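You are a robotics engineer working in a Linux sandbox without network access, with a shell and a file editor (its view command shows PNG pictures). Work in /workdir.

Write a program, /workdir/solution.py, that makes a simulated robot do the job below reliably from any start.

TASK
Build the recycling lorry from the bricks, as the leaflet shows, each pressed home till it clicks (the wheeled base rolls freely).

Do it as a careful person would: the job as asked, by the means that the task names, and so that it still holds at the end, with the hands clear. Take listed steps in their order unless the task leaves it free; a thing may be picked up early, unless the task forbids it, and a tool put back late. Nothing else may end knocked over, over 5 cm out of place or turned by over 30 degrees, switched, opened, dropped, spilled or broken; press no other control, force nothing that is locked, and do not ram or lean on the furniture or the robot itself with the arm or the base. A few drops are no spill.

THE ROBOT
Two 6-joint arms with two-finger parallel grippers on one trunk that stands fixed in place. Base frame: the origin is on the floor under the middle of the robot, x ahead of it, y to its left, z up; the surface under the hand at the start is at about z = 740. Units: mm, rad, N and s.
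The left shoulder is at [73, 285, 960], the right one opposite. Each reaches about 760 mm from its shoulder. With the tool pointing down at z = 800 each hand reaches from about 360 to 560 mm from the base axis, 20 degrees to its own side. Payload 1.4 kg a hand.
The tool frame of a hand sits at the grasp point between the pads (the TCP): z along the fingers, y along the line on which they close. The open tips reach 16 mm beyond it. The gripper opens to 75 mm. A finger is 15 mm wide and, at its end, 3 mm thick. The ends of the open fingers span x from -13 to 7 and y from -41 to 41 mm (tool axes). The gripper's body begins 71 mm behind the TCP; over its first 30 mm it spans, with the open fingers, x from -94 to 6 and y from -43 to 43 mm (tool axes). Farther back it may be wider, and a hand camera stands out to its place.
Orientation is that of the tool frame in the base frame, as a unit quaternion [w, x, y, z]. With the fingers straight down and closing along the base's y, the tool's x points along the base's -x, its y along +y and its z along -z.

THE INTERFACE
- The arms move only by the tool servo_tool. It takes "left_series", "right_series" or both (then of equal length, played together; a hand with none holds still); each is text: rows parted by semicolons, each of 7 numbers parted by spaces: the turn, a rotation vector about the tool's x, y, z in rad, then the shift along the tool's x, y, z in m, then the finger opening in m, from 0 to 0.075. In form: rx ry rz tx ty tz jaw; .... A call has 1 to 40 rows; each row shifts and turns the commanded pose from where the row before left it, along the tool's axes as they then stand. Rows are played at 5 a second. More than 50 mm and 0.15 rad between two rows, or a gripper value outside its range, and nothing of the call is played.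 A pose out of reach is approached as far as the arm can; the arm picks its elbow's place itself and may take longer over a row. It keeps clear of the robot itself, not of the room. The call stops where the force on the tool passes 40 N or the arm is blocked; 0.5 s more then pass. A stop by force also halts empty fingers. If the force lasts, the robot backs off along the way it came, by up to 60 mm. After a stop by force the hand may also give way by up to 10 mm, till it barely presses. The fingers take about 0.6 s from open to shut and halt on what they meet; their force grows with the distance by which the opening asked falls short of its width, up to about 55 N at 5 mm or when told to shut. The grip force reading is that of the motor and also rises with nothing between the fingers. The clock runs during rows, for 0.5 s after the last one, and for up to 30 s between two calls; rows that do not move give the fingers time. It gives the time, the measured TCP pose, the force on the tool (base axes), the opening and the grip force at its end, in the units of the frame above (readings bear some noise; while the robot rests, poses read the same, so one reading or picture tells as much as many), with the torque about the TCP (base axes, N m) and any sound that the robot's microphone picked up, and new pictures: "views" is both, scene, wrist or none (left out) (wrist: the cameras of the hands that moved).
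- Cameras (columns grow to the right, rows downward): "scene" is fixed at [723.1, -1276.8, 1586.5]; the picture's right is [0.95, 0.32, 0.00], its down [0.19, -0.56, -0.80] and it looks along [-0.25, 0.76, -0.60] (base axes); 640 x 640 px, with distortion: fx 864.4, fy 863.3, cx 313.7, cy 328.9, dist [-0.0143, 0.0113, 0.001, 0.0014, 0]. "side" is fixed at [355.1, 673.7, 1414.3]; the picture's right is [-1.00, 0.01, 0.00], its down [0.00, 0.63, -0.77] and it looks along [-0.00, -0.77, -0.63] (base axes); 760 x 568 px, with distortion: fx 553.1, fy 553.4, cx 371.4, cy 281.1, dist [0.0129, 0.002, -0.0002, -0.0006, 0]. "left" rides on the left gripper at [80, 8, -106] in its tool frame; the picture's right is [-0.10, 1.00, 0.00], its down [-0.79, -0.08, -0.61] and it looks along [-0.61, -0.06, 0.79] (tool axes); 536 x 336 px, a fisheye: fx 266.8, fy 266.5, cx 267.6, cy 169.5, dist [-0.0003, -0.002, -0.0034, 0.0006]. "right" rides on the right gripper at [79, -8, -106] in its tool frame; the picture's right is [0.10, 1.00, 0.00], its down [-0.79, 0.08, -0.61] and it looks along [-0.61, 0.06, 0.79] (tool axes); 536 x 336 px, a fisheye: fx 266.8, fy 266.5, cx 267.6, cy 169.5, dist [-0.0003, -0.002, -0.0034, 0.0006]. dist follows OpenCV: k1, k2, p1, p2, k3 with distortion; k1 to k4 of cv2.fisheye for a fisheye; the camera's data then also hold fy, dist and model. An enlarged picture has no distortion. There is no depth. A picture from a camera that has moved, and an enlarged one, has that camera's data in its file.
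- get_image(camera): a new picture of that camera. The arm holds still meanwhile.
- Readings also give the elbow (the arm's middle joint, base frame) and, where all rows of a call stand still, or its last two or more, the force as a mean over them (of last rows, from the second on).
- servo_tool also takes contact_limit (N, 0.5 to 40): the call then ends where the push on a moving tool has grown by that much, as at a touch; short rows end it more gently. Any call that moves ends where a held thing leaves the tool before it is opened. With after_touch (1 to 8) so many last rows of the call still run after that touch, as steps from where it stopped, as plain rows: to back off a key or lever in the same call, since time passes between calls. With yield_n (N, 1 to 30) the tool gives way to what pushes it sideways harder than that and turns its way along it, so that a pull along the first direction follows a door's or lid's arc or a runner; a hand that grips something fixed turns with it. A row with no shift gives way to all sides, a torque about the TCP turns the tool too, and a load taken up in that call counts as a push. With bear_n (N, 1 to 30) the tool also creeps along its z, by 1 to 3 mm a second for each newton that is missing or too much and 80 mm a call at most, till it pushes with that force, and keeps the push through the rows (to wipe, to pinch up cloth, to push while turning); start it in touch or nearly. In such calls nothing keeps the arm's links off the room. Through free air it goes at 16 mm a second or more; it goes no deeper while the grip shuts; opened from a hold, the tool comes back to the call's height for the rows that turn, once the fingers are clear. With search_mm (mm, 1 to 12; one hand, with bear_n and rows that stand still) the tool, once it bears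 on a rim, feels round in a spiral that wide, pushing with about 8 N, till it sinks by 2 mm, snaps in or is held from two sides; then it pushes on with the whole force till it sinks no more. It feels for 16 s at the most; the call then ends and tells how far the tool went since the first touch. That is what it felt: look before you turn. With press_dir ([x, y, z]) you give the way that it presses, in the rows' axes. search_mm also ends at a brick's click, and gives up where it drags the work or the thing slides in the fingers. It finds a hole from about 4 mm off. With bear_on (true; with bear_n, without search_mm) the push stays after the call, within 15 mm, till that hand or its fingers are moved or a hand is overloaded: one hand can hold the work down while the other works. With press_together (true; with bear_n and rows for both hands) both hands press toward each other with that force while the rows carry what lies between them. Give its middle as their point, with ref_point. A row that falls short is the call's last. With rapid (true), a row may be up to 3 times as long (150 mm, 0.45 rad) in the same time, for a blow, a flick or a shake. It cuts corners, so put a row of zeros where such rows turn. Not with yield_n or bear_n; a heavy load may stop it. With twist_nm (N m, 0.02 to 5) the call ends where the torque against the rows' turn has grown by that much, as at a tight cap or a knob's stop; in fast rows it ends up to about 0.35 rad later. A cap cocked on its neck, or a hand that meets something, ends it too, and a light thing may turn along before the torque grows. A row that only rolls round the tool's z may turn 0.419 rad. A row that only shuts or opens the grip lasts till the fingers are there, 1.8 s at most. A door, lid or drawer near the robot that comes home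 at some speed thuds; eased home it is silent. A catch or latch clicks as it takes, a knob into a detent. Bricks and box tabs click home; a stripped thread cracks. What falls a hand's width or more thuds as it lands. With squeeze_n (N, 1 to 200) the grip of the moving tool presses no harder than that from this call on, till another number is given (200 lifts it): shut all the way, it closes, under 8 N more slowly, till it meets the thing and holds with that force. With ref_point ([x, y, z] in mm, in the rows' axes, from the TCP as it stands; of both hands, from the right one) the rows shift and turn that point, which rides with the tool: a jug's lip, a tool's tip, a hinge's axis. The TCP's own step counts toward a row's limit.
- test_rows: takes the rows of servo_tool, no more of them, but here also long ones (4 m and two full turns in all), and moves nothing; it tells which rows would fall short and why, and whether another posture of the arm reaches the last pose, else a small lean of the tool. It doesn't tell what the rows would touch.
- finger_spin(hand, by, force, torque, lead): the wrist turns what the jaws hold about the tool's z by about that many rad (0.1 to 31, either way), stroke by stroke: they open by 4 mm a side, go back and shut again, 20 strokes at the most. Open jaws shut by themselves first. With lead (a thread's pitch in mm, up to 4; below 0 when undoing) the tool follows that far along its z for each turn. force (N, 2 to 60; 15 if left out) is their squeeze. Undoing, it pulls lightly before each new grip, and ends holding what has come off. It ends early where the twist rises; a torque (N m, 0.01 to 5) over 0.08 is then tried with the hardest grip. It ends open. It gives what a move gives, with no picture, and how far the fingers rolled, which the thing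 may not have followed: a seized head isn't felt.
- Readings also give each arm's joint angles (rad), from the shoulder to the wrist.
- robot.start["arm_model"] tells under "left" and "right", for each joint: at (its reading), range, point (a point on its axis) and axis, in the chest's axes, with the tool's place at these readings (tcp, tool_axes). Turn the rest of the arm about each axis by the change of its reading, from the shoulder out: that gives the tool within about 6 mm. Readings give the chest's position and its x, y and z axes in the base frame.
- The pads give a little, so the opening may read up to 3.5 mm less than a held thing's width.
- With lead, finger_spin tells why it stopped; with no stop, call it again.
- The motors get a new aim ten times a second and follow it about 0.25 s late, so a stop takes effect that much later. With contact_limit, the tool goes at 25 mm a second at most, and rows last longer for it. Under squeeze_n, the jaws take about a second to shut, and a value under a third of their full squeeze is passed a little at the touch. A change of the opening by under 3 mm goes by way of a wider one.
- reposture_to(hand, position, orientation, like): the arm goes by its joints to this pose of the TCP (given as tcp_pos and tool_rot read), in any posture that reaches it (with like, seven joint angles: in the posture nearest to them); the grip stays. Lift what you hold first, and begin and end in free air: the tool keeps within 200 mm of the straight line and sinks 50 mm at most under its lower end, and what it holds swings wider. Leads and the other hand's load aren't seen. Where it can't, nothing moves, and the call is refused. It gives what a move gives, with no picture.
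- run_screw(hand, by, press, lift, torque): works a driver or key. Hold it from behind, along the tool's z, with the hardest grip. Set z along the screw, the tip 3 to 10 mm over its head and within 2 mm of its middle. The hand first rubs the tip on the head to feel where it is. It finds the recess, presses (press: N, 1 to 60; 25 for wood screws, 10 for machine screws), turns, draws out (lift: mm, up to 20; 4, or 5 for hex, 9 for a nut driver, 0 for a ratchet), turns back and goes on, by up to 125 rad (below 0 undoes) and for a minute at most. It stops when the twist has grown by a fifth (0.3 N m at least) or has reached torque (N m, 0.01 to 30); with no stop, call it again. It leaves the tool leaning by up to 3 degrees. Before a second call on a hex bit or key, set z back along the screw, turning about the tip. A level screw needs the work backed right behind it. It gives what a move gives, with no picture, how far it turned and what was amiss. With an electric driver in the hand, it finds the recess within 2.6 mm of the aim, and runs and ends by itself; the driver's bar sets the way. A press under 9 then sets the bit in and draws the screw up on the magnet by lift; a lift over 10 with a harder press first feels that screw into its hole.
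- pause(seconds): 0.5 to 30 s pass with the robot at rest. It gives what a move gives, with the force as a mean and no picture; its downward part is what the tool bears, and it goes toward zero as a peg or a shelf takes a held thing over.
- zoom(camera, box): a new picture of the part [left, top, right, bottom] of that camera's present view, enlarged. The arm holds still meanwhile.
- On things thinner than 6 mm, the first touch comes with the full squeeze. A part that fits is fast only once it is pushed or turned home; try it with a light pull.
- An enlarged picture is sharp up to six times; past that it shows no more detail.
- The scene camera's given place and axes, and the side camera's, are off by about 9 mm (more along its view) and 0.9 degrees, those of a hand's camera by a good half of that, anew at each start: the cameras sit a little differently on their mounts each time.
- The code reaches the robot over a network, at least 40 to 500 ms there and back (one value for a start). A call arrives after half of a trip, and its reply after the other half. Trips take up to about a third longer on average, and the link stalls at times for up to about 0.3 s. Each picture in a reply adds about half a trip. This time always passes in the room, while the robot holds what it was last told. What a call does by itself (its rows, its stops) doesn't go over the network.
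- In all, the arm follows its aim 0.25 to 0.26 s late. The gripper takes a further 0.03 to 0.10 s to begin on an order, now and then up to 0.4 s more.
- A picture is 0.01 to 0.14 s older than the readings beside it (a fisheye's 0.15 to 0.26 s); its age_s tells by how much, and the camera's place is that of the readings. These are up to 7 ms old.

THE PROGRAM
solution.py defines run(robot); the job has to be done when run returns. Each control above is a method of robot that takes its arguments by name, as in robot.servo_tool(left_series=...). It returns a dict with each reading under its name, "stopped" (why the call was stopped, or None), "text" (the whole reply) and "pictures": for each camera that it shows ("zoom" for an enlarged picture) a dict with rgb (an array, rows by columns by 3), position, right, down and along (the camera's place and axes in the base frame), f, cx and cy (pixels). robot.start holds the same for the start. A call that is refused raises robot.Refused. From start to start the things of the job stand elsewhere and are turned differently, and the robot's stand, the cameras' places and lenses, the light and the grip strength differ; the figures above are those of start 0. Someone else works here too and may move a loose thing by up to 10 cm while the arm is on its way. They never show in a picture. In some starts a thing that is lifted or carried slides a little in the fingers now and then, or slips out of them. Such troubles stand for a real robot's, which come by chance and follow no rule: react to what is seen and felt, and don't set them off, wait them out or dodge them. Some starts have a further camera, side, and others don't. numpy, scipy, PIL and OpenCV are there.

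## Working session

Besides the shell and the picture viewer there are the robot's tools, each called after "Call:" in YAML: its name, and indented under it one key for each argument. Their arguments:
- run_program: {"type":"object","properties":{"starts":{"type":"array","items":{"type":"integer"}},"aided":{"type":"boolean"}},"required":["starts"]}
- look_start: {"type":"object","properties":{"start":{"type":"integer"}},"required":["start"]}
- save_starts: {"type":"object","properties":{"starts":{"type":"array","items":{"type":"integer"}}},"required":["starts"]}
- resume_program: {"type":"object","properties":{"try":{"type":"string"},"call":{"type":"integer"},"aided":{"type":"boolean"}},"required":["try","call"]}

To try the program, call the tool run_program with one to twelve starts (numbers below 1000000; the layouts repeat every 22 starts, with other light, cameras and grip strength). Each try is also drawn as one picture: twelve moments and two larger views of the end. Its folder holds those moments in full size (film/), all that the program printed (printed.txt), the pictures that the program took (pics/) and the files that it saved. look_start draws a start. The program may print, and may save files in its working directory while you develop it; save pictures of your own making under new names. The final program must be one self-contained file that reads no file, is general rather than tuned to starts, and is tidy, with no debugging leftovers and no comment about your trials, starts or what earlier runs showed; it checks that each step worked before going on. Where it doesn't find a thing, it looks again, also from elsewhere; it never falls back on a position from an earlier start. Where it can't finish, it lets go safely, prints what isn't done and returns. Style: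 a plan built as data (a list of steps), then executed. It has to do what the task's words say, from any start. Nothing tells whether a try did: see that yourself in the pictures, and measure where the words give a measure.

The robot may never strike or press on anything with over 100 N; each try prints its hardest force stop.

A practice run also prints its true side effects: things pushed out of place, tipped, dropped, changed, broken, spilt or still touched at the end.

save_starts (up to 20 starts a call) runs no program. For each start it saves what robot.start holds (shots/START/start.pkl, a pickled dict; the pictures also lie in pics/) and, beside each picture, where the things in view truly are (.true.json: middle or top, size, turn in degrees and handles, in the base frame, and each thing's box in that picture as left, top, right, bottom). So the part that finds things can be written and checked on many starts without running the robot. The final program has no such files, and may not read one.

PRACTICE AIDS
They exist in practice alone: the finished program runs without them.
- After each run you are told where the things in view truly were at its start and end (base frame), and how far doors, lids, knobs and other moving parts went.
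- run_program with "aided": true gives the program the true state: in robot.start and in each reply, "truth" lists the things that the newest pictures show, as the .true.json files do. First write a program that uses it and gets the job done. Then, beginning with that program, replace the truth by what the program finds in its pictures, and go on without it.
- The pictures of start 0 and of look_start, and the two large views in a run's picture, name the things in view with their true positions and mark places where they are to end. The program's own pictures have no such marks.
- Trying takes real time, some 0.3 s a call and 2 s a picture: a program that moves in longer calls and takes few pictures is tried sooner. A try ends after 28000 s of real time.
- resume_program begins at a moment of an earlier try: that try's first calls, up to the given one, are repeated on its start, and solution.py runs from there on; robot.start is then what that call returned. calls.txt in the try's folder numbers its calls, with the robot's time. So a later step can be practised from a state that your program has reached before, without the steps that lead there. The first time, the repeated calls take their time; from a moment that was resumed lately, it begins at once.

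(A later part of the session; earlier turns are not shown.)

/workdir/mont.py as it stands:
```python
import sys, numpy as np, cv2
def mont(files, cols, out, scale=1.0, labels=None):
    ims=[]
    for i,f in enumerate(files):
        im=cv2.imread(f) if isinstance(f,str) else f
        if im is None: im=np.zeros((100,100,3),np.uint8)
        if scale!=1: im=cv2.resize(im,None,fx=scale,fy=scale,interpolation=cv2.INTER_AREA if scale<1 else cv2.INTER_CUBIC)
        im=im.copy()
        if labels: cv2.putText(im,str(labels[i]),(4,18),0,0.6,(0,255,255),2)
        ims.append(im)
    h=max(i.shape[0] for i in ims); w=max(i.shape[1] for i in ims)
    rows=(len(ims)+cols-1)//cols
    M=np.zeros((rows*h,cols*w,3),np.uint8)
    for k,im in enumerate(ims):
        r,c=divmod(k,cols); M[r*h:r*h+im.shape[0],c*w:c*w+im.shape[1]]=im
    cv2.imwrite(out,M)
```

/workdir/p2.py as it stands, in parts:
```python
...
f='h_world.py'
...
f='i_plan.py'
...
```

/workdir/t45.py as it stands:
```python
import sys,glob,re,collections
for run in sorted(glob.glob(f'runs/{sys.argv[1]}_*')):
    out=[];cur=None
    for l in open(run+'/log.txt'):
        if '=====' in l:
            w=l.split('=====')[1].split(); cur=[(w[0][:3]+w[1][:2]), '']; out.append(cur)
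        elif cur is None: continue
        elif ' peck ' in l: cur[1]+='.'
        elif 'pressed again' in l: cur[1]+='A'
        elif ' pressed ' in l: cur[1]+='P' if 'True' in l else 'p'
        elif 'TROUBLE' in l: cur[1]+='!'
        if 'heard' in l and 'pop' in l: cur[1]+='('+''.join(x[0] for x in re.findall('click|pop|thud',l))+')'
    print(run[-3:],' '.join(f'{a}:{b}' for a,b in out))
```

Call:
run_program:
  starts: [177,179,180,181,182,183,184,185,187,193,195,196]

```text
start 177: the program ran to its end; ended at 1738 s after 793 calls; force stops 1, the hardest at 40 N; side effects: none; picture: runs/033_start177/film.png
truly, at the start (base frame, mm): dark grey wheeled base middle [389.0, -266.0, 763.0], turned -100.0 degrees; blue two-by-three brick middle [590.0, 25.0, 761.0], turned 77.0 degrees; yellow two-by-three brick middle [631.0, -379.0, 761.0], turned -52.0 degrees; red two-by-three brick middle [598.0, -479.0, 761.0], turned -99.0 degrees; green two-by-three brick middle [615.0, 136.0, 761.0], turned 8.0 degrees; black two-by-three brick middle [495.0, 253.0, 752.0], turned 101.0 degrees; white two-by-three brick middle [671.0, -41.0, 761.0], turned -126.0 degrees; blue two-by-three brick middle [377.0, 263.0, 752.0], turned -157.0 degrees; yellow two-by-three brick middle [492.0, 95.0, 761.0], turned -12.0 degrees; red two-by-three brick middle [544.0, -154.0, 761.0], turned 137.0 degrees; green two-by-three brick middle [375.0, -80.0, 758.0], turned -20.0 degrees; orange two-by-three sloped brick middle [465.0, -613.0, 757.0], turned 24.0 degrees; light blue two-by-three brick middle [522.0, 170.0, 761.0], turned -144.0 degrees; grey two-by-three building tile middle [404.0, -585.0, 752.0], turned 2.0 degrees; grey two-by-three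 building tile middle [603.0, -609.0, 749.0], turned -38.0 degrees; grey two-by-three building tile middle [449.0, -535.0, 752.0], turned 4.0 degrees
truly, at the end (base frame, mm): dark grey wheeled base middle [473.0, -258.0, 767.0], turned -82.0 degrees; blue two-by-three brick middle [480.0, -305.0, 793.0], turned 8.0 degrees; yellow two-by-three brick middle [476.0, -274.0, 793.0], turned 8.0 degrees; red two-by-three brick middle [471.0, -242.0, 812.0], turned 8.0 degrees; green two-by-three brick middle [467.0, -210.0, 812.0], turned 8.0 degrees; black two-by-three brick middle [484.0, -337.0, 793.0], turned -172.0 degrees; white two-by-three brick middle [463.0, -178.0, 793.0], turned 8.0 degrees; blue two-by-three brick middle [480.0, -305.0, 812.0], turned -172.0 degrees; yellow two-by-three brick middle [476.0, -274.0, 812.0], turned 8.0 degrees; red two-by-three brick middle [471.0, -242.0, 793.0], turned -172.0 degrees; green two-by-three brick middle [467.0, -210.0, 793.0], turned 8.0 degrees; orange two-by-three sloped brick middle [484.0, -337.0, 812.0], turned -82.0 degrees; light blue two-by-three brick middle [463.0, -178.0, 812.0], turned -172.0 degrees; grey two-by-three building tile middle [476.0, -273.0, 823.0], turned -172.0 degrees; grey two-by-three building tile middle [480.0, -305.0, 823.0], turned -172.0 degrees; grey two-by-three building tile middle [471.0, -242.0, 823.0], turned -172.0 degrees
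The lorry is built.

start 179: the program ran to its end; ended at 1860 s after 950 calls; force stops 3, the hardest at 40 N; side effects: none; picture: runs/033_start179/film.png
truly, at the start (base frame, mm): dark grey wheeled base middle [545.0, -173.0, 767.0], turned 1.0 degrees; blue two-by-three brick middle [406.0, 72.0, 760.0], turned 112.0 degrees; yellow two-by-three brick middle [590.0, -570.0, 761.0], turned 104.0 degrees; red two-by-three brick middle [511.0, -36.0, 761.0], turned 83.0 degrees; green two-by-three brick middle [581.0, 56.0, 761.0], turned -168.0 degrees; black two-by-three brick middle [642.0, 117.0, 761.0], turned 100.0 degrees; white two-by-three brick middle [663.0, -4.0, 761.0], turned 3.0 degrees; blue two-by-three brick middle [546.0, 252.0, 752.0], turned -56.0 degrees; yellow two-by-three brick middle [392.0, 223.0, 752.0], turned 174.0 degrees; red two-by-three brick middle [499.0, 98.0, 761.0], turned 162.0 degrees; green two-by-three brick middle [439.0, -261.0, 761.0], turned -22.0 degrees; orange two-by-three sloped brick middle [554.0, -429.0, 761.0], turned 48.0 degrees; light blue two-by-three brick middle [404.0, -146.0, 760.0], turned -119.0 degrees; grey two-by-three building tile middle [486.0, -533.0, 752.0], turned -134.0 degrees; grey two-by-three building tile middle [641.0, -440.0, 752.0], turned -5.0 degrees; grey two-by-three building tile middle [628.0, -365.0, 752.0], turned -111.0 degrees
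truly, at the end (base frame, mm): dark grey wheeled base middle [499.0, -186.0, 767.0], turned 106.0 degrees; blue two-by-three brick middle [512.0, -232.0, 793.0], turned -164.0 degrees; yellow two-by-three brick middle [503.0, -201.0, 793.0], turned -164.0 degrees; red two-by-three brick middle [495.0, -170.0, 793.0], turned -164.0 degrees; green two-by-three brick middle [486.0, -140.0, 812.0], turned -164.0 degrees; black two-by-three brick middle [521.0, -263.0, 793.0], turned 16.0 degrees; white two-by-three brick middle [477.0, -109.0, 793.0], turned 16.0 degrees; blue two-by-three brick middle [512.0, -232.0, 812.0], turned 16.0 degrees; yellow two-by-three brick middle [503.0, -201.0, 812.0], turned 16.0 degrees; red two-by-three brick middle [495.0, -170.0, 812.0], turned 16.0 degrees; green two-by-three brick middle [486.0, -140.0, 793.0], turned 16.0 degrees; orange two-by-three sloped brick middle [521.0, -263.0, 812.0], turned -74.0 degrees; light blue two-by-three brick middle [477.0, -109.0, 812.0], turned -164.0 degrees; grey two-by-three building tile middle [503.0, -201.0, 823.0], turned 16.0 degrees; grey two-by-three building tile middle [495.0, -170.0, 823.0], turned 16.0 degrees; grey two-by-three building tile middle [486.0, -140.0, 823.0], turned -164.0 degrees
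The lorry is built.

start 180: the program ran to its end; ended at 1589 s after 799 calls; force stops 2, the hardest at 40 N; side effects: none; picture: runs/033_start180/film.png
truly, at the start (base frame, mm): dark grey wheeled base middle [441.0, -200.0, 767.0], turned 94.0 degrees; blue two-by-three brick middle [249.0, -247.0, 760.0], turned -162.0 degrees; yellow two-by-three brick middle [428.0, -378.0, 761.0], turned 50.0 degrees; red two-by-three brick middle [288.0, -157.0, 761.0], turned 117.0 degrees; green two-by-three brick middle [498.0, 223.0, 761.0], turned -125.0 degrees; black two-by-three brick middle [493.0, 303.0, 752.0], turned -178.0 degrees; white two-by-three brick middle [284.0, 292.0, 752.0], turned 126.0 degrees; blue two-by-three brick middle [474.0, 23.0, 761.0], turned 118.0 degrees; yellow two-by-three brick middle [332.0, 121.0, 761.0], turned 32.0 degrees; red two-by-three brick middle [220.0, 86.0, 756.0], turned -90.0 degrees; green two-by-three brick middle [518.0, -41.0, 761.0], turned -173.0 degrees; orange two-by-three sloped brick middle [216.0, -63.0, 756.0], turned 77.0 degrees; light blue two-by-three brick middle [305.0, -1.0, 761.0], turned -161.0 degrees; grey two-by-three building tile middle [254.0, -465.0, 752.0], turned 44.0 degrees; grey two-by-three building tile middle [216.0, -574.0, 743.0], turned 39.0 degrees; grey two-by-three building tile middle [295.0, -590.0, 743.0], turned 28.0 degrees
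truly, at the end (base frame, mm): dark grey wheeled base middle [441.0, -207.0, 767.0], turned 94.0 degrees; blue two-by-three brick middle [444.0, -255.0, 793.0], turned 4.0 degrees; yellow two-by-three brick middle [442.0, -223.0, 793.0], turned -176.0 degrees; red two-by-three brick middle [440.0, -191.0, 793.0], turned -177.0 degrees; green two-by-three brick middle [438.0, -159.0, 812.0], turned 4.0 degrees; black two-by-three brick middle [447.0, -287.0, 793.0], turned 4.0 degrees; white two-by-three brick middle [436.0, -127.0, 793.0], turned -176.0 degrees; blue two-by-three brick middle [444.0, -255.0, 812.0], turned -176.0 degrees; yellow two-by-three brick middle [442.0, -223.0, 812.0], turned 4.0 degrees; red two-by-three brick middle [440.0, -191.0, 812.0], turned 4.0 degrees; green two-by-three brick middle [438.0, -159.0, 793.0], turned -176.0 degrees; orange two-by-three sloped brick middle [447.0, -287.0, 812.0], turned -86.0 degrees; light blue two-by-three brick middle [436.0, -127.0, 812.0], turned -176.0 degrees; grey two-by-three building tile middle [438.0, -159.0, 823.0], turned 4.0 degrees; grey two-by-three building tile middle [444.0, -255.0, 823.0], turned 4.0 degrees; grey two-by-three building tile middle [440.0, -191.0, 823.0], turned -176.0 degrees
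The lorry is built.

start 181: the program ran to its end; ended at 2015 s after 827 calls; force stops 5, the hardest at 40 N; side effects: none; picture: runs/033_start181/film.png
truly, at the start (base frame, mm): dark grey wheeled base middle [500.0, -259.0, 767.0], turned 101.0 degrees; blue two-by-three brick middle [478.0, -100.0, 761.0], turned -110.0 degrees; yellow two-by-three brick middle [327.0, 96.0, 761.0], turned -61.0 degrees; red two-by-three brick middle [269.0, -189.0, 757.0], turned 163.0 degrees; green two-by-three brick middle [451.0, 342.0, 752.0], turned -163.0 degrees; black two-by-three brick middle [314.0, -95.0, 761.0], turned 159.0 degrees; white two-by-three brick middle [260.0, 92.0, 752.0], turned -85.0 degrees; blue two-by-three brick middle [570.0, 119.0, 761.0], turned -51.0 degrees; yellow two-by-three brick middle [549.0, -47.0, 761.0], turned 13.0 degrees; red two-by-three brick middle [556.0, 198.0, 761.0], turned -123.0 degrees; green two-by-three brick middle [378.0, -35.0, 761.0], turned 88.0 degrees; orange two-by-three sloped brick middle [384.0, 23.0, 761.0], turned -77.0 degrees; light blue two-by-three brick middle [333.0, 363.0, 752.0], turned 130.0 degrees; grey two-by-three building tile middle [267.0, -344.0, 743.0], turned 95.0 degrees; grey two-by-three building tile middle [388.0, -509.0, 749.0], turned -85.0 degrees; grey two-by-three building tile middle [278.0, -251.0, 750.0], turned 168.0 degrees
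truly, at the end (base frame, mm): dark grey wheeled base middle [433.0, -305.0, 767.0], turned 89.0 degrees; blue two-by-three brick middle [432.0, -353.0, 793.0], turned -1.0 degrees; yellow two-by-three brick middle [433.0, -321.0, 812.0], turned -1.0 degrees; red two-by-three brick middle [433.0, -289.0, 793.0], turned 179.0 degrees; green two-by-three brick middle [434.0, -257.0, 812.0], turned 179.0 degrees; black two-by-three brick middle [432.0, -385.0, 793.0], turned 179.0 degrees; white two-by-three brick middle [434.0, -225.0, 793.0], turned 179.0 degrees; blue two-by-three brick middle [432.0, -353.0, 812.0], turned -1.0 degrees; yellow two-by-three brick middle [433.0, -321.0, 793.0], turned 179.0 degrees; red two-by-three brick middle [433.0, -289.0, 812.0], turned 179.0 degrees; green two-by-three brick middle [434.0, -257.0, 793.0], turned 179.0 degrees; orange two-by-three sloped brick middle [432.0, -385.0, 812.0], turned -91.0 degrees; light blue two-by-three brick middle [434.0, -225.0, 812.0], turned 179.0 degrees; grey two-by-three building tile middle [433.0, -289.0, 823.0], turned 179.0 degrees; grey two-by-three building tile middle [432.0, -353.0, 823.0], turned -1.0 degrees; grey two-by-three building tile middle [434.0, -257.0, 823.0], turned 179.0 degrees
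The lorry is built.

start 182: the program ran to its end; ended at 1700 s after 795 calls; force stops 2, the hardest at 40 N; side effects: none; picture: runs/033_start182/film.png
truly, at the start (base frame, mm): dark grey wheeled base middle [559.0, -264.0, 767.0], turned 95.0 degrees; blue two-by-three brick middle [366.0, -287.0, 761.0], turned -42.0 degrees; yellow two-by-three brick middle [313.0, -400.0, 755.0], turned -105.0 degrees; red two-by-three brick middle [532.0, -582.0, 761.0], turned -177.0 degrees; green two-by-three brick middle [319.0, -65.0, 757.0], turned 147.0 degrees; black two-by-three brick middle [536.0, 190.0, 761.0], turned -79.0 degrees; white two-by-three brick middle [603.0, -99.0, 761.0], turned 91.0 degrees; blue two-by-three brick middle [489.0, 258.0, 752.0], turned -176.0 degrees; yellow two-by-three brick middle [339.0, -210.0, 760.0], turned 159.0 degrees; red two-by-three brick middle [455.0, -238.0, 761.0], turned -174.0 degrees; green two-by-three brick middle [581.0, -32.0, 761.0], turned -42.0 degrees; orange two-by-three sloped brick middle [463.0, -480.0, 761.0], turned 32.0 degrees; light blue two-by-three brick middle [406.0, 135.0, 761.0], turned -154.0 degrees; grey two-by-three building tile middle [439.0, -684.0, 743.0], turned -88.0 degrees; grey two-by-three building tile middle [541.0, -448.0, 752.0], turned 169.0 degrees; grey two-by-three building tile middle [543.0, -525.0, 752.0], turned -24.0 degrees
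truly, at the end (base frame, mm): dark grey wheeled base middle [431.0, -226.0, 767.0], turned 97.0 degrees; blue two-by-three brick middle [438.0, -273.0, 793.0], turned 8.0 degrees; yellow two-by-three brick middle [434.0, -242.0, 812.0], turned 7.0 degrees; red two-by-three brick middle [429.0, -210.0, 812.0], turned 7.0 degrees; green two-by-three brick middle [425.0, -178.0, 793.0], turned -173.0 degrees; black two-by-three brick middle [442.0, -305.0, 793.0], turned -173.0 degrees; white two-by-three brick middle [421.0, -146.0, 793.0], turned -173.0 degrees; blue two-by-three brick middle [438.0, -273.0, 812.0], turned 7.0 degrees; yellow two-by-three brick middle [434.0, -242.0, 793.0], turned -173.0 degrees; red two-by-three brick middle [429.0, -210.0, 793.0], turned -173.0 degrees; green two-by-three brick middle [425.0, -178.0, 812.0], turned 8.0 degrees; orange two-by-three sloped brick middle [442.0, -305.0, 812.0], turned -83.0 degrees; light blue two-by-three brick middle [421.0, -146.0, 812.0], turned -173.0 degrees; grey two-by-three building tile middle [438.0, -273.0, 823.0], turned 7.0 degrees; grey two-by-three building tile middle [429.0, -210.0, 823.0], turned 7.0 degrees; grey two-by-three building tile middle [434.0, -242.0, 823.0], turned 7.0 degrees
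The lorry is built.

start 183: the program ran to its end; ended at 1806 s after 855 calls; force stops 3, the hardest at 40 N; side effects: none; picture: runs/033_start183/film.png
truly, at the start (base frame, mm): dark grey wheeled base middle [563.0, -118.0, 767.0], turned -165.0 degrees; blue two-by-three brick middle [443.0, 223.0, 761.0], turned -102.0 degrees; yellow two-by-three brick middle [414.0, -138.0, 761.0], turned 120.0 degrees; red two-by-three brick middle [551.0, -233.0, 761.0], turned 37.0 degrees; green two-by-three brick middle [423.0, -44.0, 761.0], turned -6.0 degrees; black two-by-three brick middle [658.0, 252.0, 761.0], turned -58.0 degrees; white two-by-three brick middle [417.0, 380.0, 752.0], turned -34.0 degrees; blue two-by-three brick middle [646.0, 183.0, 761.0], turned -42.0 degrees; yellow two-by-three brick middle [645.0, 106.0, 761.0], turned -41.0 degrees; red two-by-three brick middle [560.0, 160.0, 761.0], turned -109.0 degrees; green two-by-three brick middle [365.0, -207.0, 756.0], turned 5.0 degrees; orange two-by-three sloped brick middle [564.0, -308.0, 761.0], turned 15.0 degrees; light blue two-by-three brick middle [368.0, 189.0, 757.0], turned -27.0 degrees; grey two-by-three building tile middle [626.0, -392.0, 752.0], turned 112.0 degrees; grey two-by-three building tile middle [387.0, -430.0, 751.0], turned 172.0 degrees; grey two-by-three building tile middle [390.0, -501.0, 751.0], turned 32.0 degrees
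truly, at the end (base frame, mm): dark grey wheeled base middle [473.0, -158.0, 767.0], turned -82.0 degrees; blue two-by-three brick middle [480.0, -206.0, 793.0], turned 8.0 degrees; yellow two-by-three brick middle [476.0, -174.0, 793.0], turned -172.0 degrees; red two-by-three brick middle [471.0, -142.0, 793.0], turned 8.0 degrees; green two-by-three brick middle [466.0, -111.0, 812.0], turned 9.0 degrees; black two-by-three brick middle [485.0, -237.0, 793.0], turned 9.0 degrees; white two-by-three brick middle [462.0, -79.0, 793.0], turned 9.0 degrees; blue two-by-three brick middle [480.0, -206.0, 812.0], turned 9.0 degrees; yellow two-by-three brick middle [476.0, -174.0, 812.0], turned 8.0 degrees; red two-by-three brick middle [471.0, -142.0, 812.0], turned 9.0 degrees; green two-by-three brick middle [466.0, -111.0, 793.0], turned 9.0 degrees; orange two-by-three sloped brick middle [485.0, -237.0, 812.0], turned -82.0 degrees; light blue two-by-three brick middle [462.0, -79.0, 812.0], turned 9.0 degrees; grey two-by-three building tile middle [466.0, -111.0, 823.0], turned -171.0 degrees; grey two-by-three building tile middle [471.0, -142.0, 823.0], turned 8.0 degrees; grey two-by-three building tile middle [476.0, -174.0, 823.0], turned -172.0 degrees
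The lorry is built.

start 184: the program ran to its end; ended at 2135 s after 999 calls; force stops 4, the hardest at 40 N; side effects: none; picture: runs/033_start184/film.png
truly, at the start (base frame, mm): dark grey wheeled base middle [535.0, -172.0, 767.0], turned -89.0 degrees; blue two-by-three brick middle [599.0, 178.0, 761.0], turned -99.0 degrees; yellow two-by-three brick middle [459.0, -565.0, 757.0], turned -150.0 degrees; red two-by-three brick middle [557.0, -344.0, 761.0], turned 38.0 degrees; green two-by-three brick middle [382.0, 269.0, 756.0], turned -171.0 degrees; black two-by-three brick middle [427.0, 130.0, 761.0], turned -122.0 degrees; white two-by-three brick middle [331.0, -97.0, 759.0], turned 148.0 degrees; blue two-by-three brick middle [431.0, 32.0, 761.0], turned 5.0 degrees; yellow two-by-three brick middle [379.0, 339.0, 752.0], turned -75.0 degrees; red two-by-three brick middle [601.0, 27.0, 761.0], turned -97.0 degrees; green two-by-three brick middle [325.0, 68.0, 757.0], turned 113.0 degrees; orange two-by-three sloped brick middle [556.0, -488.0, 761.0], turned -77.0 degrees; light blue two-by-three brick middle [624.0, 109.0, 761.0], turned -40.0 degrees; grey two-by-three building tile middle [386.0, -209.0, 752.0], turned 148.0 degrees; grey two-by-three building tile middle [320.0, -329.0, 748.0], turned 65.0 degrees; grey two-by-three building tile middle [368.0, -525.0, 752.0], turned -56.0 degrees
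truly, at the end (base frame, mm): dark grey wheeled base middle [482.0, -217.0, 767.0], turned -81.0 degrees; blue two-by-three brick middle [490.0, -264.0, 812.0], turned -171.0 degrees; yellow two-by-three brick middle [485.0, -232.0, 793.0], turned 9.0 degrees; red two-by-three brick middle [480.0, -201.0, 793.0], turned -171.0 degrees; green two-by-three brick middle [475.0, -169.0, 812.0], turned -171.0 degrees; black two-by-three brick middle [495.0, -296.0, 793.0], turned -171.0 degrees; white two-by-three brick middle [470.0, -137.0, 793.0], turned 9.0 degrees; blue two-by-three brick middle [490.0, -264.0, 793.0], turned 9.0 degrees; yellow two-by-three brick middle [485.0, -232.0, 812.0], turned -171.0 degrees; red two-by-three brick middle [480.0, -201.0, 812.0], turned -171.0 degrees; green two-by-three brick middle [475.0, -169.0, 793.0], turned -171.0 degrees; orange two-by-three sloped brick middle [495.0, -296.0, 812.0], turned -81.0 degrees; light blue two-by-three brick middle [470.0, -137.0, 812.0], turned -171.0 degrees; grey two-by-three building tile middle [475.0, -169.0, 823.0], turned -171.0 degrees; grey two-by-three building tile middle [480.0, -201.0, 823.0], turned -171.0 degrees; grey two-by-three building tile middle [485.0, -232.0, 823.0], turned 9.0 degrees
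The lorry is built.

start 185: the program ran to its end; ended at 2221 s after 1044 calls; force stops 2, the hardest at 40 N; side effects: none; picture: runs/033_start185/film.png
truly, at the start (base frame, mm): dark grey wheeled base middle [585.0, -222.0, 767.0], turned -89.0 degrees; blue two-by-three brick middle [403.0, -19.0, 760.0], turned -43.0 degrees; yellow two-by-three brick middle [429.0, -236.0, 761.0], turned -111.0 degrees; red two-by-three brick middle [425.0, -143.0, 761.0], turned -123.0 degrees; green two-by-three brick middle [616.0, 205.0, 759.0], turned 90.0 degrees; black two-by-three brick middle [435.0, -76.0, 761.0], turned -175.0 degrees; white two-by-three brick middle [383.0, 208.0, 756.0], turned 41.0 degrees; blue two-by-three brick middle [625.0, 41.0, 761.0], turned -132.0 degrees; yellow two-by-three brick middle [504.0, -247.0, 761.0], turned -167.0 degrees; red two-by-three brick middle [526.0, 255.0, 752.0], turned -153.0 degrees; green two-by-three brick middle [477.0, 86.0, 761.0], turned -163.0 degrees; orange two-by-three sloped brick middle [563.0, -455.0, 761.0], turned -79.0 degrees; light blue two-by-three brick middle [378.0, 54.0, 758.0], turned -119.0 degrees; grey two-by-three building tile middle [380.0, -446.0, 750.0], turned -55.0 degrees; grey two-by-three building tile middle [566.0, -534.0, 752.0], turned -139.0 degrees; grey two-by-three building tile middle [369.0, -521.0, 748.0], turned -23.0 degrees
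truly, at the end (base frame, mm): dark grey wheeled base middle [489.0, -256.0, 767.0], turned -90.0 degrees; blue two-by-three brick middle [489.0, -304.0, 793.0], turned 0.0 degrees; yellow two-by-three brick middle [489.0, -272.0, 793.0], turned -180.0 degrees; red two-by-three brick middle [489.0, -240.0, 793.0], turned 0.0 degrees; green two-by-three brick middle [489.0, -208.0, 812.0], turned 0.0 degrees; black two-by-three brick middle [489.0, -336.0, 793.0], turned 180.0 degrees; white two-by-three brick middle [489.0, -176.0, 793.0], turned 0.0 degrees; blue two-by-three brick middle [489.0, -304.0, 812.0], turned 0.0 degrees; yellow two-by-three brick middle [489.0, -272.0, 812.0], turned -180.0 degrees; red two-by-three brick middle [489.0, -240.0, 812.0], turned 180.0 degrees; green two-by-three brick middle [489.0, -208.0, 793.0], turned 180.0 degrees; orange two-by-three sloped brick middle [489.0, -336.0, 812.0], turned -90.0 degrees; light blue two-by-three brick middle [489.0, -176.0, 812.0], turned 0.0 degrees; grey two-by-three building tile middle [489.0, -208.0, 823.0], turned 0.0 degrees; grey two-by-three building tile middle [489.0, -272.0, 823.0], turned 0.0 degrees; grey two-by-three building tile middle [489.0, -304.0, 823.0], turned 0.0 degrees
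The lorry is built.

start 187: the program ran to its end; ended at 1949 s after 855 calls; force stops 3, the hardest at 40 N; side effects: none; picture: runs/033_start187/film.png
truly, at the start (base frame, mm): dark grey wheeled base middle [501.0, -162.0, 767.0], turned 94.0 degrees; blue two-by-three brick middle [220.0, 17.0, 757.0], turned -137.0 degrees; yellow two-by-three brick middle [501.0, -28.0, 761.0], turned 167.0 degrees; red two-by-three brick middle [225.0, -452.0, 757.0], turned 109.0 degrees; green two-by-three brick middle [407.0, 199.0, 761.0], turned -88.0 degrees; black two-by-three brick middle [227.0, -78.0, 758.0], turned -136.0 degrees; white two-by-three brick middle [432.0, 285.0, 752.0], turned 143.0 degrees; blue two-by-three brick middle [358.0, -40.0, 761.0], turned -74.0 degrees; yellow two-by-three brick middle [309.0, 323.0, 752.0], turned 125.0 degrees; red two-by-three brick middle [386.0, 108.0, 761.0], turned 78.0 degrees; green two-by-three brick middle [470.0, 171.0, 761.0], turned -147.0 degrees; orange two-by-three sloped brick middle [471.0, -290.0, 761.0], turned -89.0 degrees; light blue two-by-three brick middle [252.0, 113.0, 760.0], turned 93.0 degrees; grey two-by-three building tile middle [352.0, -193.0, 752.0], turned 49.0 degrees; grey two-by-three building tile middle [328.0, -436.0, 752.0], turned 76.0 degrees; grey two-by-three building tile middle [242.0, -519.0, 751.0], turned -166.0 degrees
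truly, at the end (base frame, mm): dark grey wheeled base middle [408.0, -400.0, 767.0], turned 74.0 degrees; blue two-by-three brick middle [395.0, -446.0, 812.0], turned 164.0 degrees; yellow two-by-three brick middle [403.0, -415.0, 793.0], turned 164.0 degrees; red two-by-three brick middle [412.0, -384.0, 793.0], turned -16.0 degrees; green two-by-three brick middle [421.0, -354.0, 812.0], turned -16.0 degrees; black two-by-three brick middle [386.0, -477.0, 793.0], turned 164.0 degrees; white two-by-three brick middle [430.0, -323.0, 793.0], turned -16.0 degrees; blue two-by-three brick middle [395.0, -446.0, 793.0], turned -16.0 degrees; yellow two-by-three brick middle [403.0, -415.0, 812.0], turned 164.0 degrees; red two-by-three brick middle [412.0, -384.0, 812.0], turned 164.0 degrees; green two-by-three brick middle [421.0, -354.0, 793.0], turned 164.0 degrees; orange two-by-three sloped brick middle [386.0, -477.0, 812.0], turned -106.0 degrees; light blue two-by-three brick middle [430.0, -323.0, 812.0], turned -16.0 degrees; grey two-by-three building tile middle [412.0, -384.0, 823.0], turned 164.0 degrees; grey two-by-three building tile middle [403.0, -415.0, 823.0], turned -16.0 degrees; grey two-by-three building tile middle [421.0, -354.0, 823.0], turned 164.0 degrees
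The lorry is built.

start 193: the program ran to its end; ended at 1599 s after 817 calls; force stops 5, the hardest at 40 N; side effects: none; picture: runs/033_start193/film.png
truly, at the start (base frame, mm): dark grey wheeled base middle [492.0, -295.0, 767.0], turned -105.0 degrees; blue two-by-three brick middle [544.0, -146.0, 761.0], turned 118.0 degrees; yellow two-by-three brick middle [521.0, -516.0, 761.0], turned -71.0 degrees; red two-by-three brick middle [345.0, -680.0, 752.0], turned 11.0 degrees; green two-by-three brick middle [271.0, -144.0, 757.0], turned 29.0 degrees; black two-by-three brick middle [316.0, 54.0, 761.0], turned -62.0 degrees; white two-by-three brick middle [557.0, 45.0, 761.0], turned 97.0 degrees; blue two-by-three brick middle [385.0, 139.0, 761.0], turned -91.0 degrees; yellow two-by-three brick middle [515.0, 162.0, 761.0], turned -66.0 degrees; red two-by-three brick middle [571.0, -81.0, 761.0], turned 175.0 degrees; green two-by-three brick middle [374.0, 255.0, 752.0], turned -58.0 degrees; orange two-by-three sloped brick middle [359.0, -124.0, 761.0], turned 47.0 degrees; light blue two-by-three brick middle [284.0, 247.0, 752.0], turned 152.0 degrees; grey two-by-three building tile middle [283.0, -545.0, 751.0], turned 140.0 degrees; grey two-by-three building tile middle [350.0, -303.0, 752.0], turned 47.0 degrees; grey two-by-three building tile middle [279.0, -282.0, 750.0], turned -37.0 degrees
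truly, at the end (base frame, mm): dark grey wheeled base middle [450.0, -343.0, 767.0], turned -97.0 degrees; blue two-by-three brick middle [444.0, -391.0, 793.0], turned 173.0 degrees; yellow two-by-three brick middle [448.0, -359.0, 793.0], turned -7.0 degrees; red two-by-three brick middle [452.0, -327.0, 812.0], turned 173.0 degrees; green two-by-three brick middle [455.0, -295.0, 793.0], turned -7.0 degrees; black two-by-three brick middle [440.0, -423.0, 793.0], turned -7.0 degrees; white two-by-three brick middle [459.0, -264.0, 793.0], turned -7.0 degrees; blue two-by-three brick middle [444.0, -391.0, 812.0], turned -7.0 degrees; yellow two-by-three brick middle [448.0, -359.0, 812.0], turned -7.0 degrees; red two-by-three brick middle [452.0, -327.0, 793.0], turned 173.0 degrees; green two-by-three brick middle [455.0, -295.0, 812.0], turned -7.0 degrees; orange two-by-three sloped brick middle [440.0, -423.0, 812.0], turned -97.0 degrees; light blue two-by-three brick middle [459.0, -264.0, 812.0], turned -7.0 degrees; grey two-by-three building tile middle [444.0, -391.0, 823.0], turned -7.0 degrees; grey two-by-three building tile middle [455.0, -295.0, 823.0], turned -7.0 degrees; grey two-by-three building tile middle [448.0, -359.0, 823.0], turned -7.0 degrees
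The lorry is built.

start 195: the program ran to its end; ended at 1479 s after 771 calls; force stops 2, the hardest at 40 N; side effects: none; picture: runs/033_start195/film.png
truly, at the start (base frame, mm): dark grey wheeled base middle [480.0, -194.0, 767.0], turned 95.0 degrees; blue two-by-three brick middle [440.0, 265.0, 756.0], turned -176.0 degrees; yellow two-by-three brick middle [330.0, -183.0, 761.0], turned 27.0 degrees; red two-by-three brick middle [550.0, -338.0, 761.0], turned 67.0 degrees; green two-by-three brick middle [382.0, 58.0, 761.0], turned 123.0 degrees; black two-by-three brick middle [317.0, 276.0, 752.0], turned -87.0 degrees; white two-by-three brick middle [331.0, 135.0, 761.0], turned 122.0 degrees; blue two-by-three brick middle [569.0, -66.0, 761.0], turned 18.0 degrees; yellow two-by-three brick middle [316.0, 203.0, 761.0], turned -5.0 degrees; red two-by-three brick middle [314.0, 37.0, 761.0], turned -29.0 degrees; green two-by-three brick middle [547.0, 74.0, 761.0], turned 126.0 degrees; orange two-by-three sloped brick middle [471.0, -439.0, 761.0], turned -39.0 degrees; light blue two-by-three brick middle [268.0, -87.0, 757.0], turned 156.0 degrees; grey two-by-three building tile middle [286.0, -417.0, 751.0], turned 137.0 degrees; grey two-by-three building tile middle [378.0, -467.0, 752.0], turned -7.0 degrees; grey two-by-three building tile middle [287.0, -490.0, 751.0], turned -104.0 degrees
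truly, at the end (base frame, mm): dark grey wheeled base middle [441.0, -231.0, 767.0], turned 98.0 degrees; blue two-by-three brick middle [447.0, -279.0, 812.0], turned -172.0 degrees; yellow two-by-three brick middle [443.0, -247.0, 793.0], turned 8.0 degrees; red two-by-three brick middle [439.0, -216.0, 793.0], turned -172.0 degrees; green two-by-three brick middle [434.0, -184.0, 793.0], turned 8.0 degrees; black two-by-three brick middle [452.0, -311.0, 793.0], turned -172.0 degrees; white two-by-three brick middle [430.0, -152.0, 793.0], turned 8.0 degrees; blue two-by-three brick middle [447.0, -279.0, 793.0], turned 8.0 degrees; yellow two-by-three brick middle [443.0, -247.0, 812.0], turned 8.0 degrees; red two-by-three brick middle [439.0, -216.0, 812.0], turned 8.0 degrees; green two-by-three brick middle [434.0, -184.0, 812.0], turned -172.0 degrees; orange two-by-three sloped brick middle [452.0, -311.0, 812.0], turned -82.0 degrees; light blue two-by-three brick middle [430.0, -152.0, 812.0], turned 8.0 degrees; grey two-by-three building tile middle [439.0, -216.0, 823.0], turned -172.0 degrees; grey two-by-three building tile middle [443.0, -247.0, 823.0], turned -172.0 degrees; grey two-by-three building tile middle [447.0, -279.0, 823.0], turned 8.0 degrees
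The lorry is built.

start 196: the program ran to its end; ended at 1883 s after 917 calls; force stops 4, the hardest at 40 N; side effects: none; picture: runs/033_start196/film.png
truly, at the start (base frame, mm): dark grey wheeled base middle [503.0, -127.0, 767.0], turned 73.0 degrees; blue two-by-three brick middle [455.0, 138.0, 761.0], turned 85.0 degrees; yellow two-by-three brick middle [372.0, -197.0, 761.0], turned 82.0 degrees; red two-by-three brick middle [579.0, -398.0, 761.0], turned -86.0 degrees; green two-by-three brick middle [471.0, 219.0, 761.0], turned -125.0 degrees; black two-by-three brick middle [368.0, 72.0, 761.0], turned 128.0 degrees; white two-by-three brick middle [609.0, 372.0, 752.0], turned -17.0 degrees; blue two-by-three brick middle [621.0, 89.0, 761.0], turned -110.0 degrees; yellow two-by-three brick middle [321.0, 336.0, 752.0], turned -106.0 degrees; red two-by-three brick middle [308.0, -40.0, 752.0], turned -67.0 degrees; green two-by-three brick middle [308.0, 209.0, 752.0], turned 92.0 degrees; orange two-by-three sloped brick middle [464.0, -332.0, 761.0], turned -53.0 degrees; light blue two-by-three brick middle [389.0, 321.0, 756.0], turned 75.0 degrees; grey two-by-three building tile middle [567.0, -315.0, 752.0], turned 62.0 degrees; grey two-by-three building tile middle [513.0, -442.0, 752.0], turned 86.0 degrees; grey two-by-three building tile middle [393.0, -123.0, 752.0], turned 75.0 degrees
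truly, at the end (base frame, mm): dark grey wheeled base middle [475.0, -178.0, 767.0], turned 98.0 degrees; blue two-by-three brick middle [482.0, -226.0, 812.0], turned 8.0 degrees; yellow two-by-three brick middle [477.0, -194.0, 793.0], turned -172.0 degrees; red two-by-three brick middle [473.0, -163.0, 812.0], turned 8.0 degrees; green two-by-three brick middle [469.0, -131.0, 793.0], turned -172.0 degrees; black two-by-three brick middle [486.0, -258.0, 793.0], turned -172.0 degrees; white two-by-three brick middle [464.0, -99.0, 793.0], turned -172.0 degrees; blue two-by-three brick middle [482.0, -226.0, 793.0], turned 8.0 degrees; yellow two-by-three brick middle [477.0, -194.0, 812.0], turned -172.0 degrees; red two-by-three brick middle [473.0, -163.0, 793.0], turned 8.0 degrees; green two-by-three brick middle [469.0, -131.0, 812.0], turned -172.0 degrees; orange two-by-three sloped brick middle [486.0, -258.0, 812.0], turned -82.0 degrees; light blue two-by-three brick middle [464.0, -99.0, 812.0], turned -172.0 degrees; grey two-by-three building tile middle [469.0, -131.0, 823.0], turned 8.0 degrees; grey two-by-three building tile middle [482.0, -226.0, 823.0], turned -172.0 degrees; grey two-by-three building tile middle [477.0, -194.0, 823.0], turned -172.0 degrees
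The lorry is built.
```

```bash
cd /workdir; ls runs/033_start177/ runs/033_start177/film; python3 t45.py 033; for s in runs/033_*; do tail -1 $s/log.txt; done
```

```text
runs/033_start177/:
calls.txt
cmp
dbg
film
film.png
log.txt
pics
printed.txt
solution.py

runs/033_start177/film:
00_0s.png
01_46s.png
02_89s.png
03_156s.png
04_246s.png
05_396s.png
06_584s.png
07_735s.png
08_911s.png
09_1192s.png
10_1477s.png
11_1738s.png
177 grebr:....pP redbr:..P yelbr:.p......P blubr:..pP whibr:..P blabr:..P grebr:..P redbr:.P yelbr:.P blubr:.P ligbl:.P orasl:..P greti:....pp..pp.P greti:..P greti:.....pp.pp greti:.........P whipl:..p(cpc)P oraba:.P
179 grebr:.pp....pP redbr:.pP yelbr:.....P blubr:.pp.P whibr:.......P blabr:...P grebr:..pp redbr:...pP yelbr:...P blubr:.P ligbl:..pp.P orasl:.p.P greti:...P greti:.....P greti:..P greti:!..P whipl:....P oraba:.....pp..pp...pp(cp)p
180 grebr:.........P redbr:.pP yelbr:.pp.P blubr:.pp.pP whibr:....P blabr:.p..P grebr:..pp! redbr:.P yelbr:.P blubr:.P ligbl:..P orasl:..pp.pP greti:...P greti:...P greti:............P greti:!.p........P whipl:..P oraba:...pp.ppP
181 grebr:.pP redbr:.....p.P yelbr:.P blubr:.pp.P whibr:.....P blabr:...P grebr:.P redbr:.pp.P yelbr:.pP blubr:..pP ligbl:...p...pP orasl:...P greti:!....P greti:...P greti:.pP greti:..pP whipl:...P oraba:....P
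182 grebr:..P redbr:....P yelbr:..P blubr:.p.pP whibr:..P blabr:.pp..P grebr:.P redbr:....P yelbr:.P blubr:.P ligbl:.pp..P orasl:.p....P greti:....P greti:......P greti:..P greti:...P whipl:!..pp.P oraba:...P
183 grebr:.....P redbr:..P yelbr:.P blubr:.P whibr:..P blabr:..P grebr:...P redbr:.pP yelbr:.pp.P blubr:.P ligbl:....pP orasl:.....pp greti:..p(cpc)P greti:.......P greti:....P greti:....P whipl:...P oraba:..pp.P
184 grebr:..p(cpc)P redbr:......pP yelbr:.P blubr:..P whibr:..P blabr:.ppp!!!.p.pP grebr:..pp.P redbr:..pP yelbr:.P blubr:.pp.p.p.P ligbl:..P orasl:...P greti:....P greti:!...P greti:.....pp greti:..P whipl:.p...P oraba:!!...pp..P
185 grebr:.....P redbr:.pp.pp.P yelbr:.P blubr:.pp.pP whibr:....P blabr:.!!.!.!!.!.P grebr:.P redbr:.p..pP yelbr:...P blubr:!.P ligbl:.P orasl:..P greti:..pp.P greti:....P greti:.....P greti:...P whipl:...P oraba:!...pP
187 grebr:.P redbr:..P yelbr:..P blubr:.pP whibr:...pP blabr:..P grebr:...pP redbr:.pP yelbr:.P blubr:.p.P ligbl:...pp orasl:.pp.pp.P greti:..pP greti:....P greti:..P greti:..P whipl:...pP oraba:..P
193 grebr:.P redbr:!!!....pp.P yelbr:.P blubr:.p...P whibr:..P blabr:...P grebr:.p..P redbr:.P yelbr:.P blubr:.P ligbl:...P orasl:....P greti:...pP greti:......P greti:.....P greti:..P whipl:!.......P oraba:....ppp
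195 grebr:.....pP redbr:....P yelbr:.pP! blubr:.p.pp..P whibr:..P blabr:.P grebr:....P redbr:...P yelbr:.P blubr:.P ligbl:.pp.pp.P orasl:..P greti:...P greti:.pP greti:.pP greti:...P whipl:..ppp..pP oraba:..P
196 grebr:..pP redbr:..pP yelbr:.P blubr:..P whibr:..P blabr:.pp.P grebr:.p.P redbr:..P yelbr:.P blubr:.p.pP ligbl:..P orasl:..P greti:..pp.P greti:.......P greti:...P greti:...P whipl:..pp............................!....P oraba:...P
[221] end cpu 182 wall 3904 rss 170
[266] end cpu 210 wall 4225 rss 166
[228] end cpu 174 wall 3585 rss 179
[221] end cpu 192 wall 4041 rss 182
[212] end cpu 176 wall 3565 rss 177
[237] end cpu 177 wall 3865 rss 169
[281] end cpu 268 wall 4798 rss 178
[282] end cpu 241 wall 4831 rss 178
[210] end cpu 218 wall 4110 rss 181
[213] end cpu 204 wall 3482 rss 178
[211] end cpu 184 wall 3523 rss 178
[251] end cpu 204 wall 4049 rss 179
```

View /workdir/runs/033_start180/film.png

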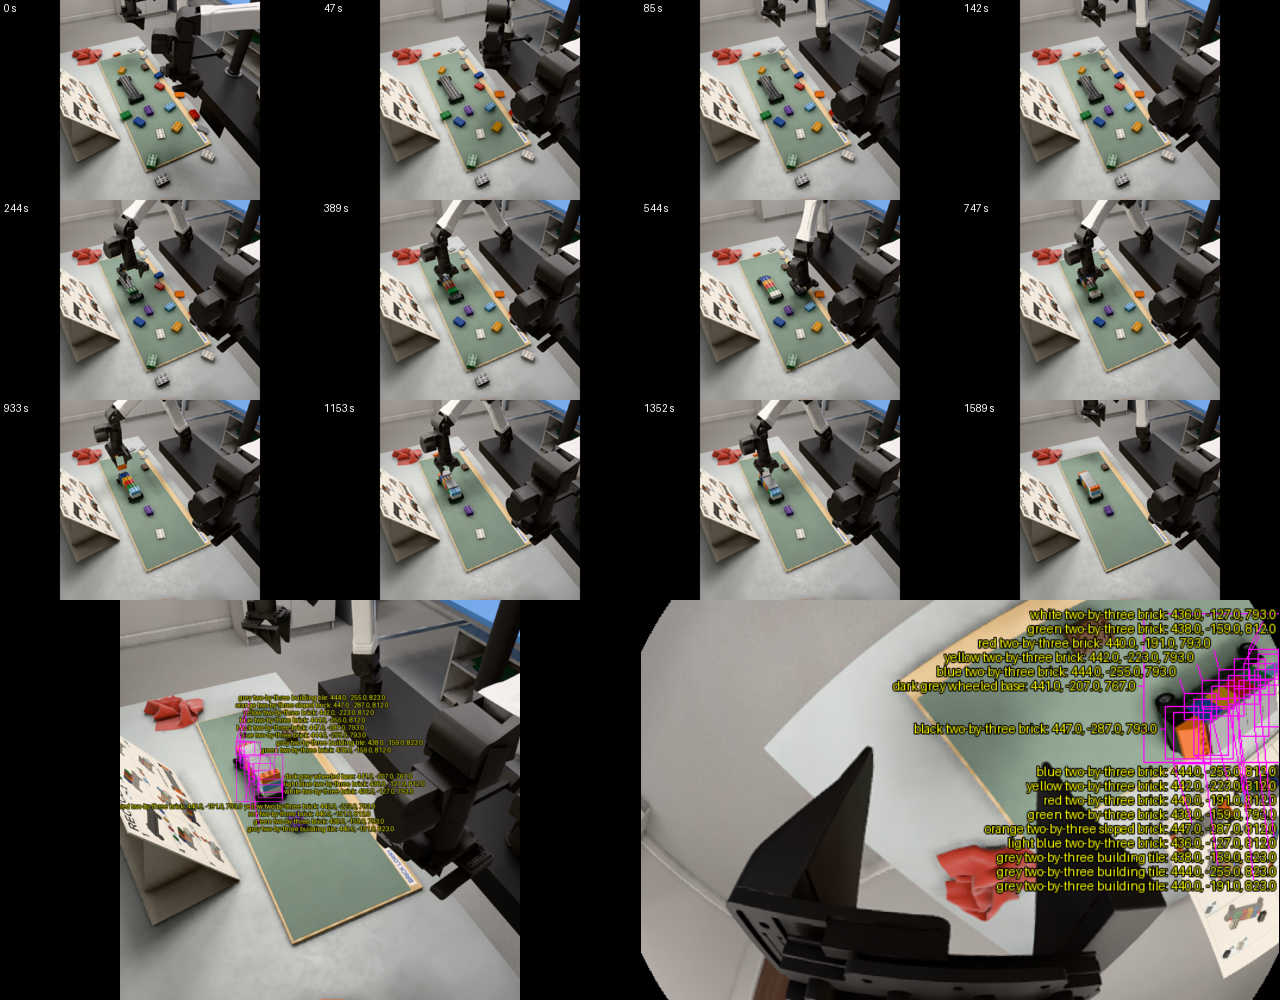

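```bash
cd /workdir; cat > endpics.py <<'E'
import sys,glob,re
from mont import *
run=sys.argv[1]; files=[]
for d in sorted(glob.glob(f'runs/{run}_start*')):
    z=sorted(glob.glob(d+'/pics/*zoom*.png'),key=lambda f:int(re.findall(r'(\d+)_zoom',f)[0]))
    files.append(z[-1])
mont(files,4,'v/a.png',0.6); print([f.split('/')[1][-3:] for f in files])
E
python3 endpics.py 033
```

```text
['177', '179', '180', '181', '182', '183', '184', '185', '187', '193', '195', '196']
```

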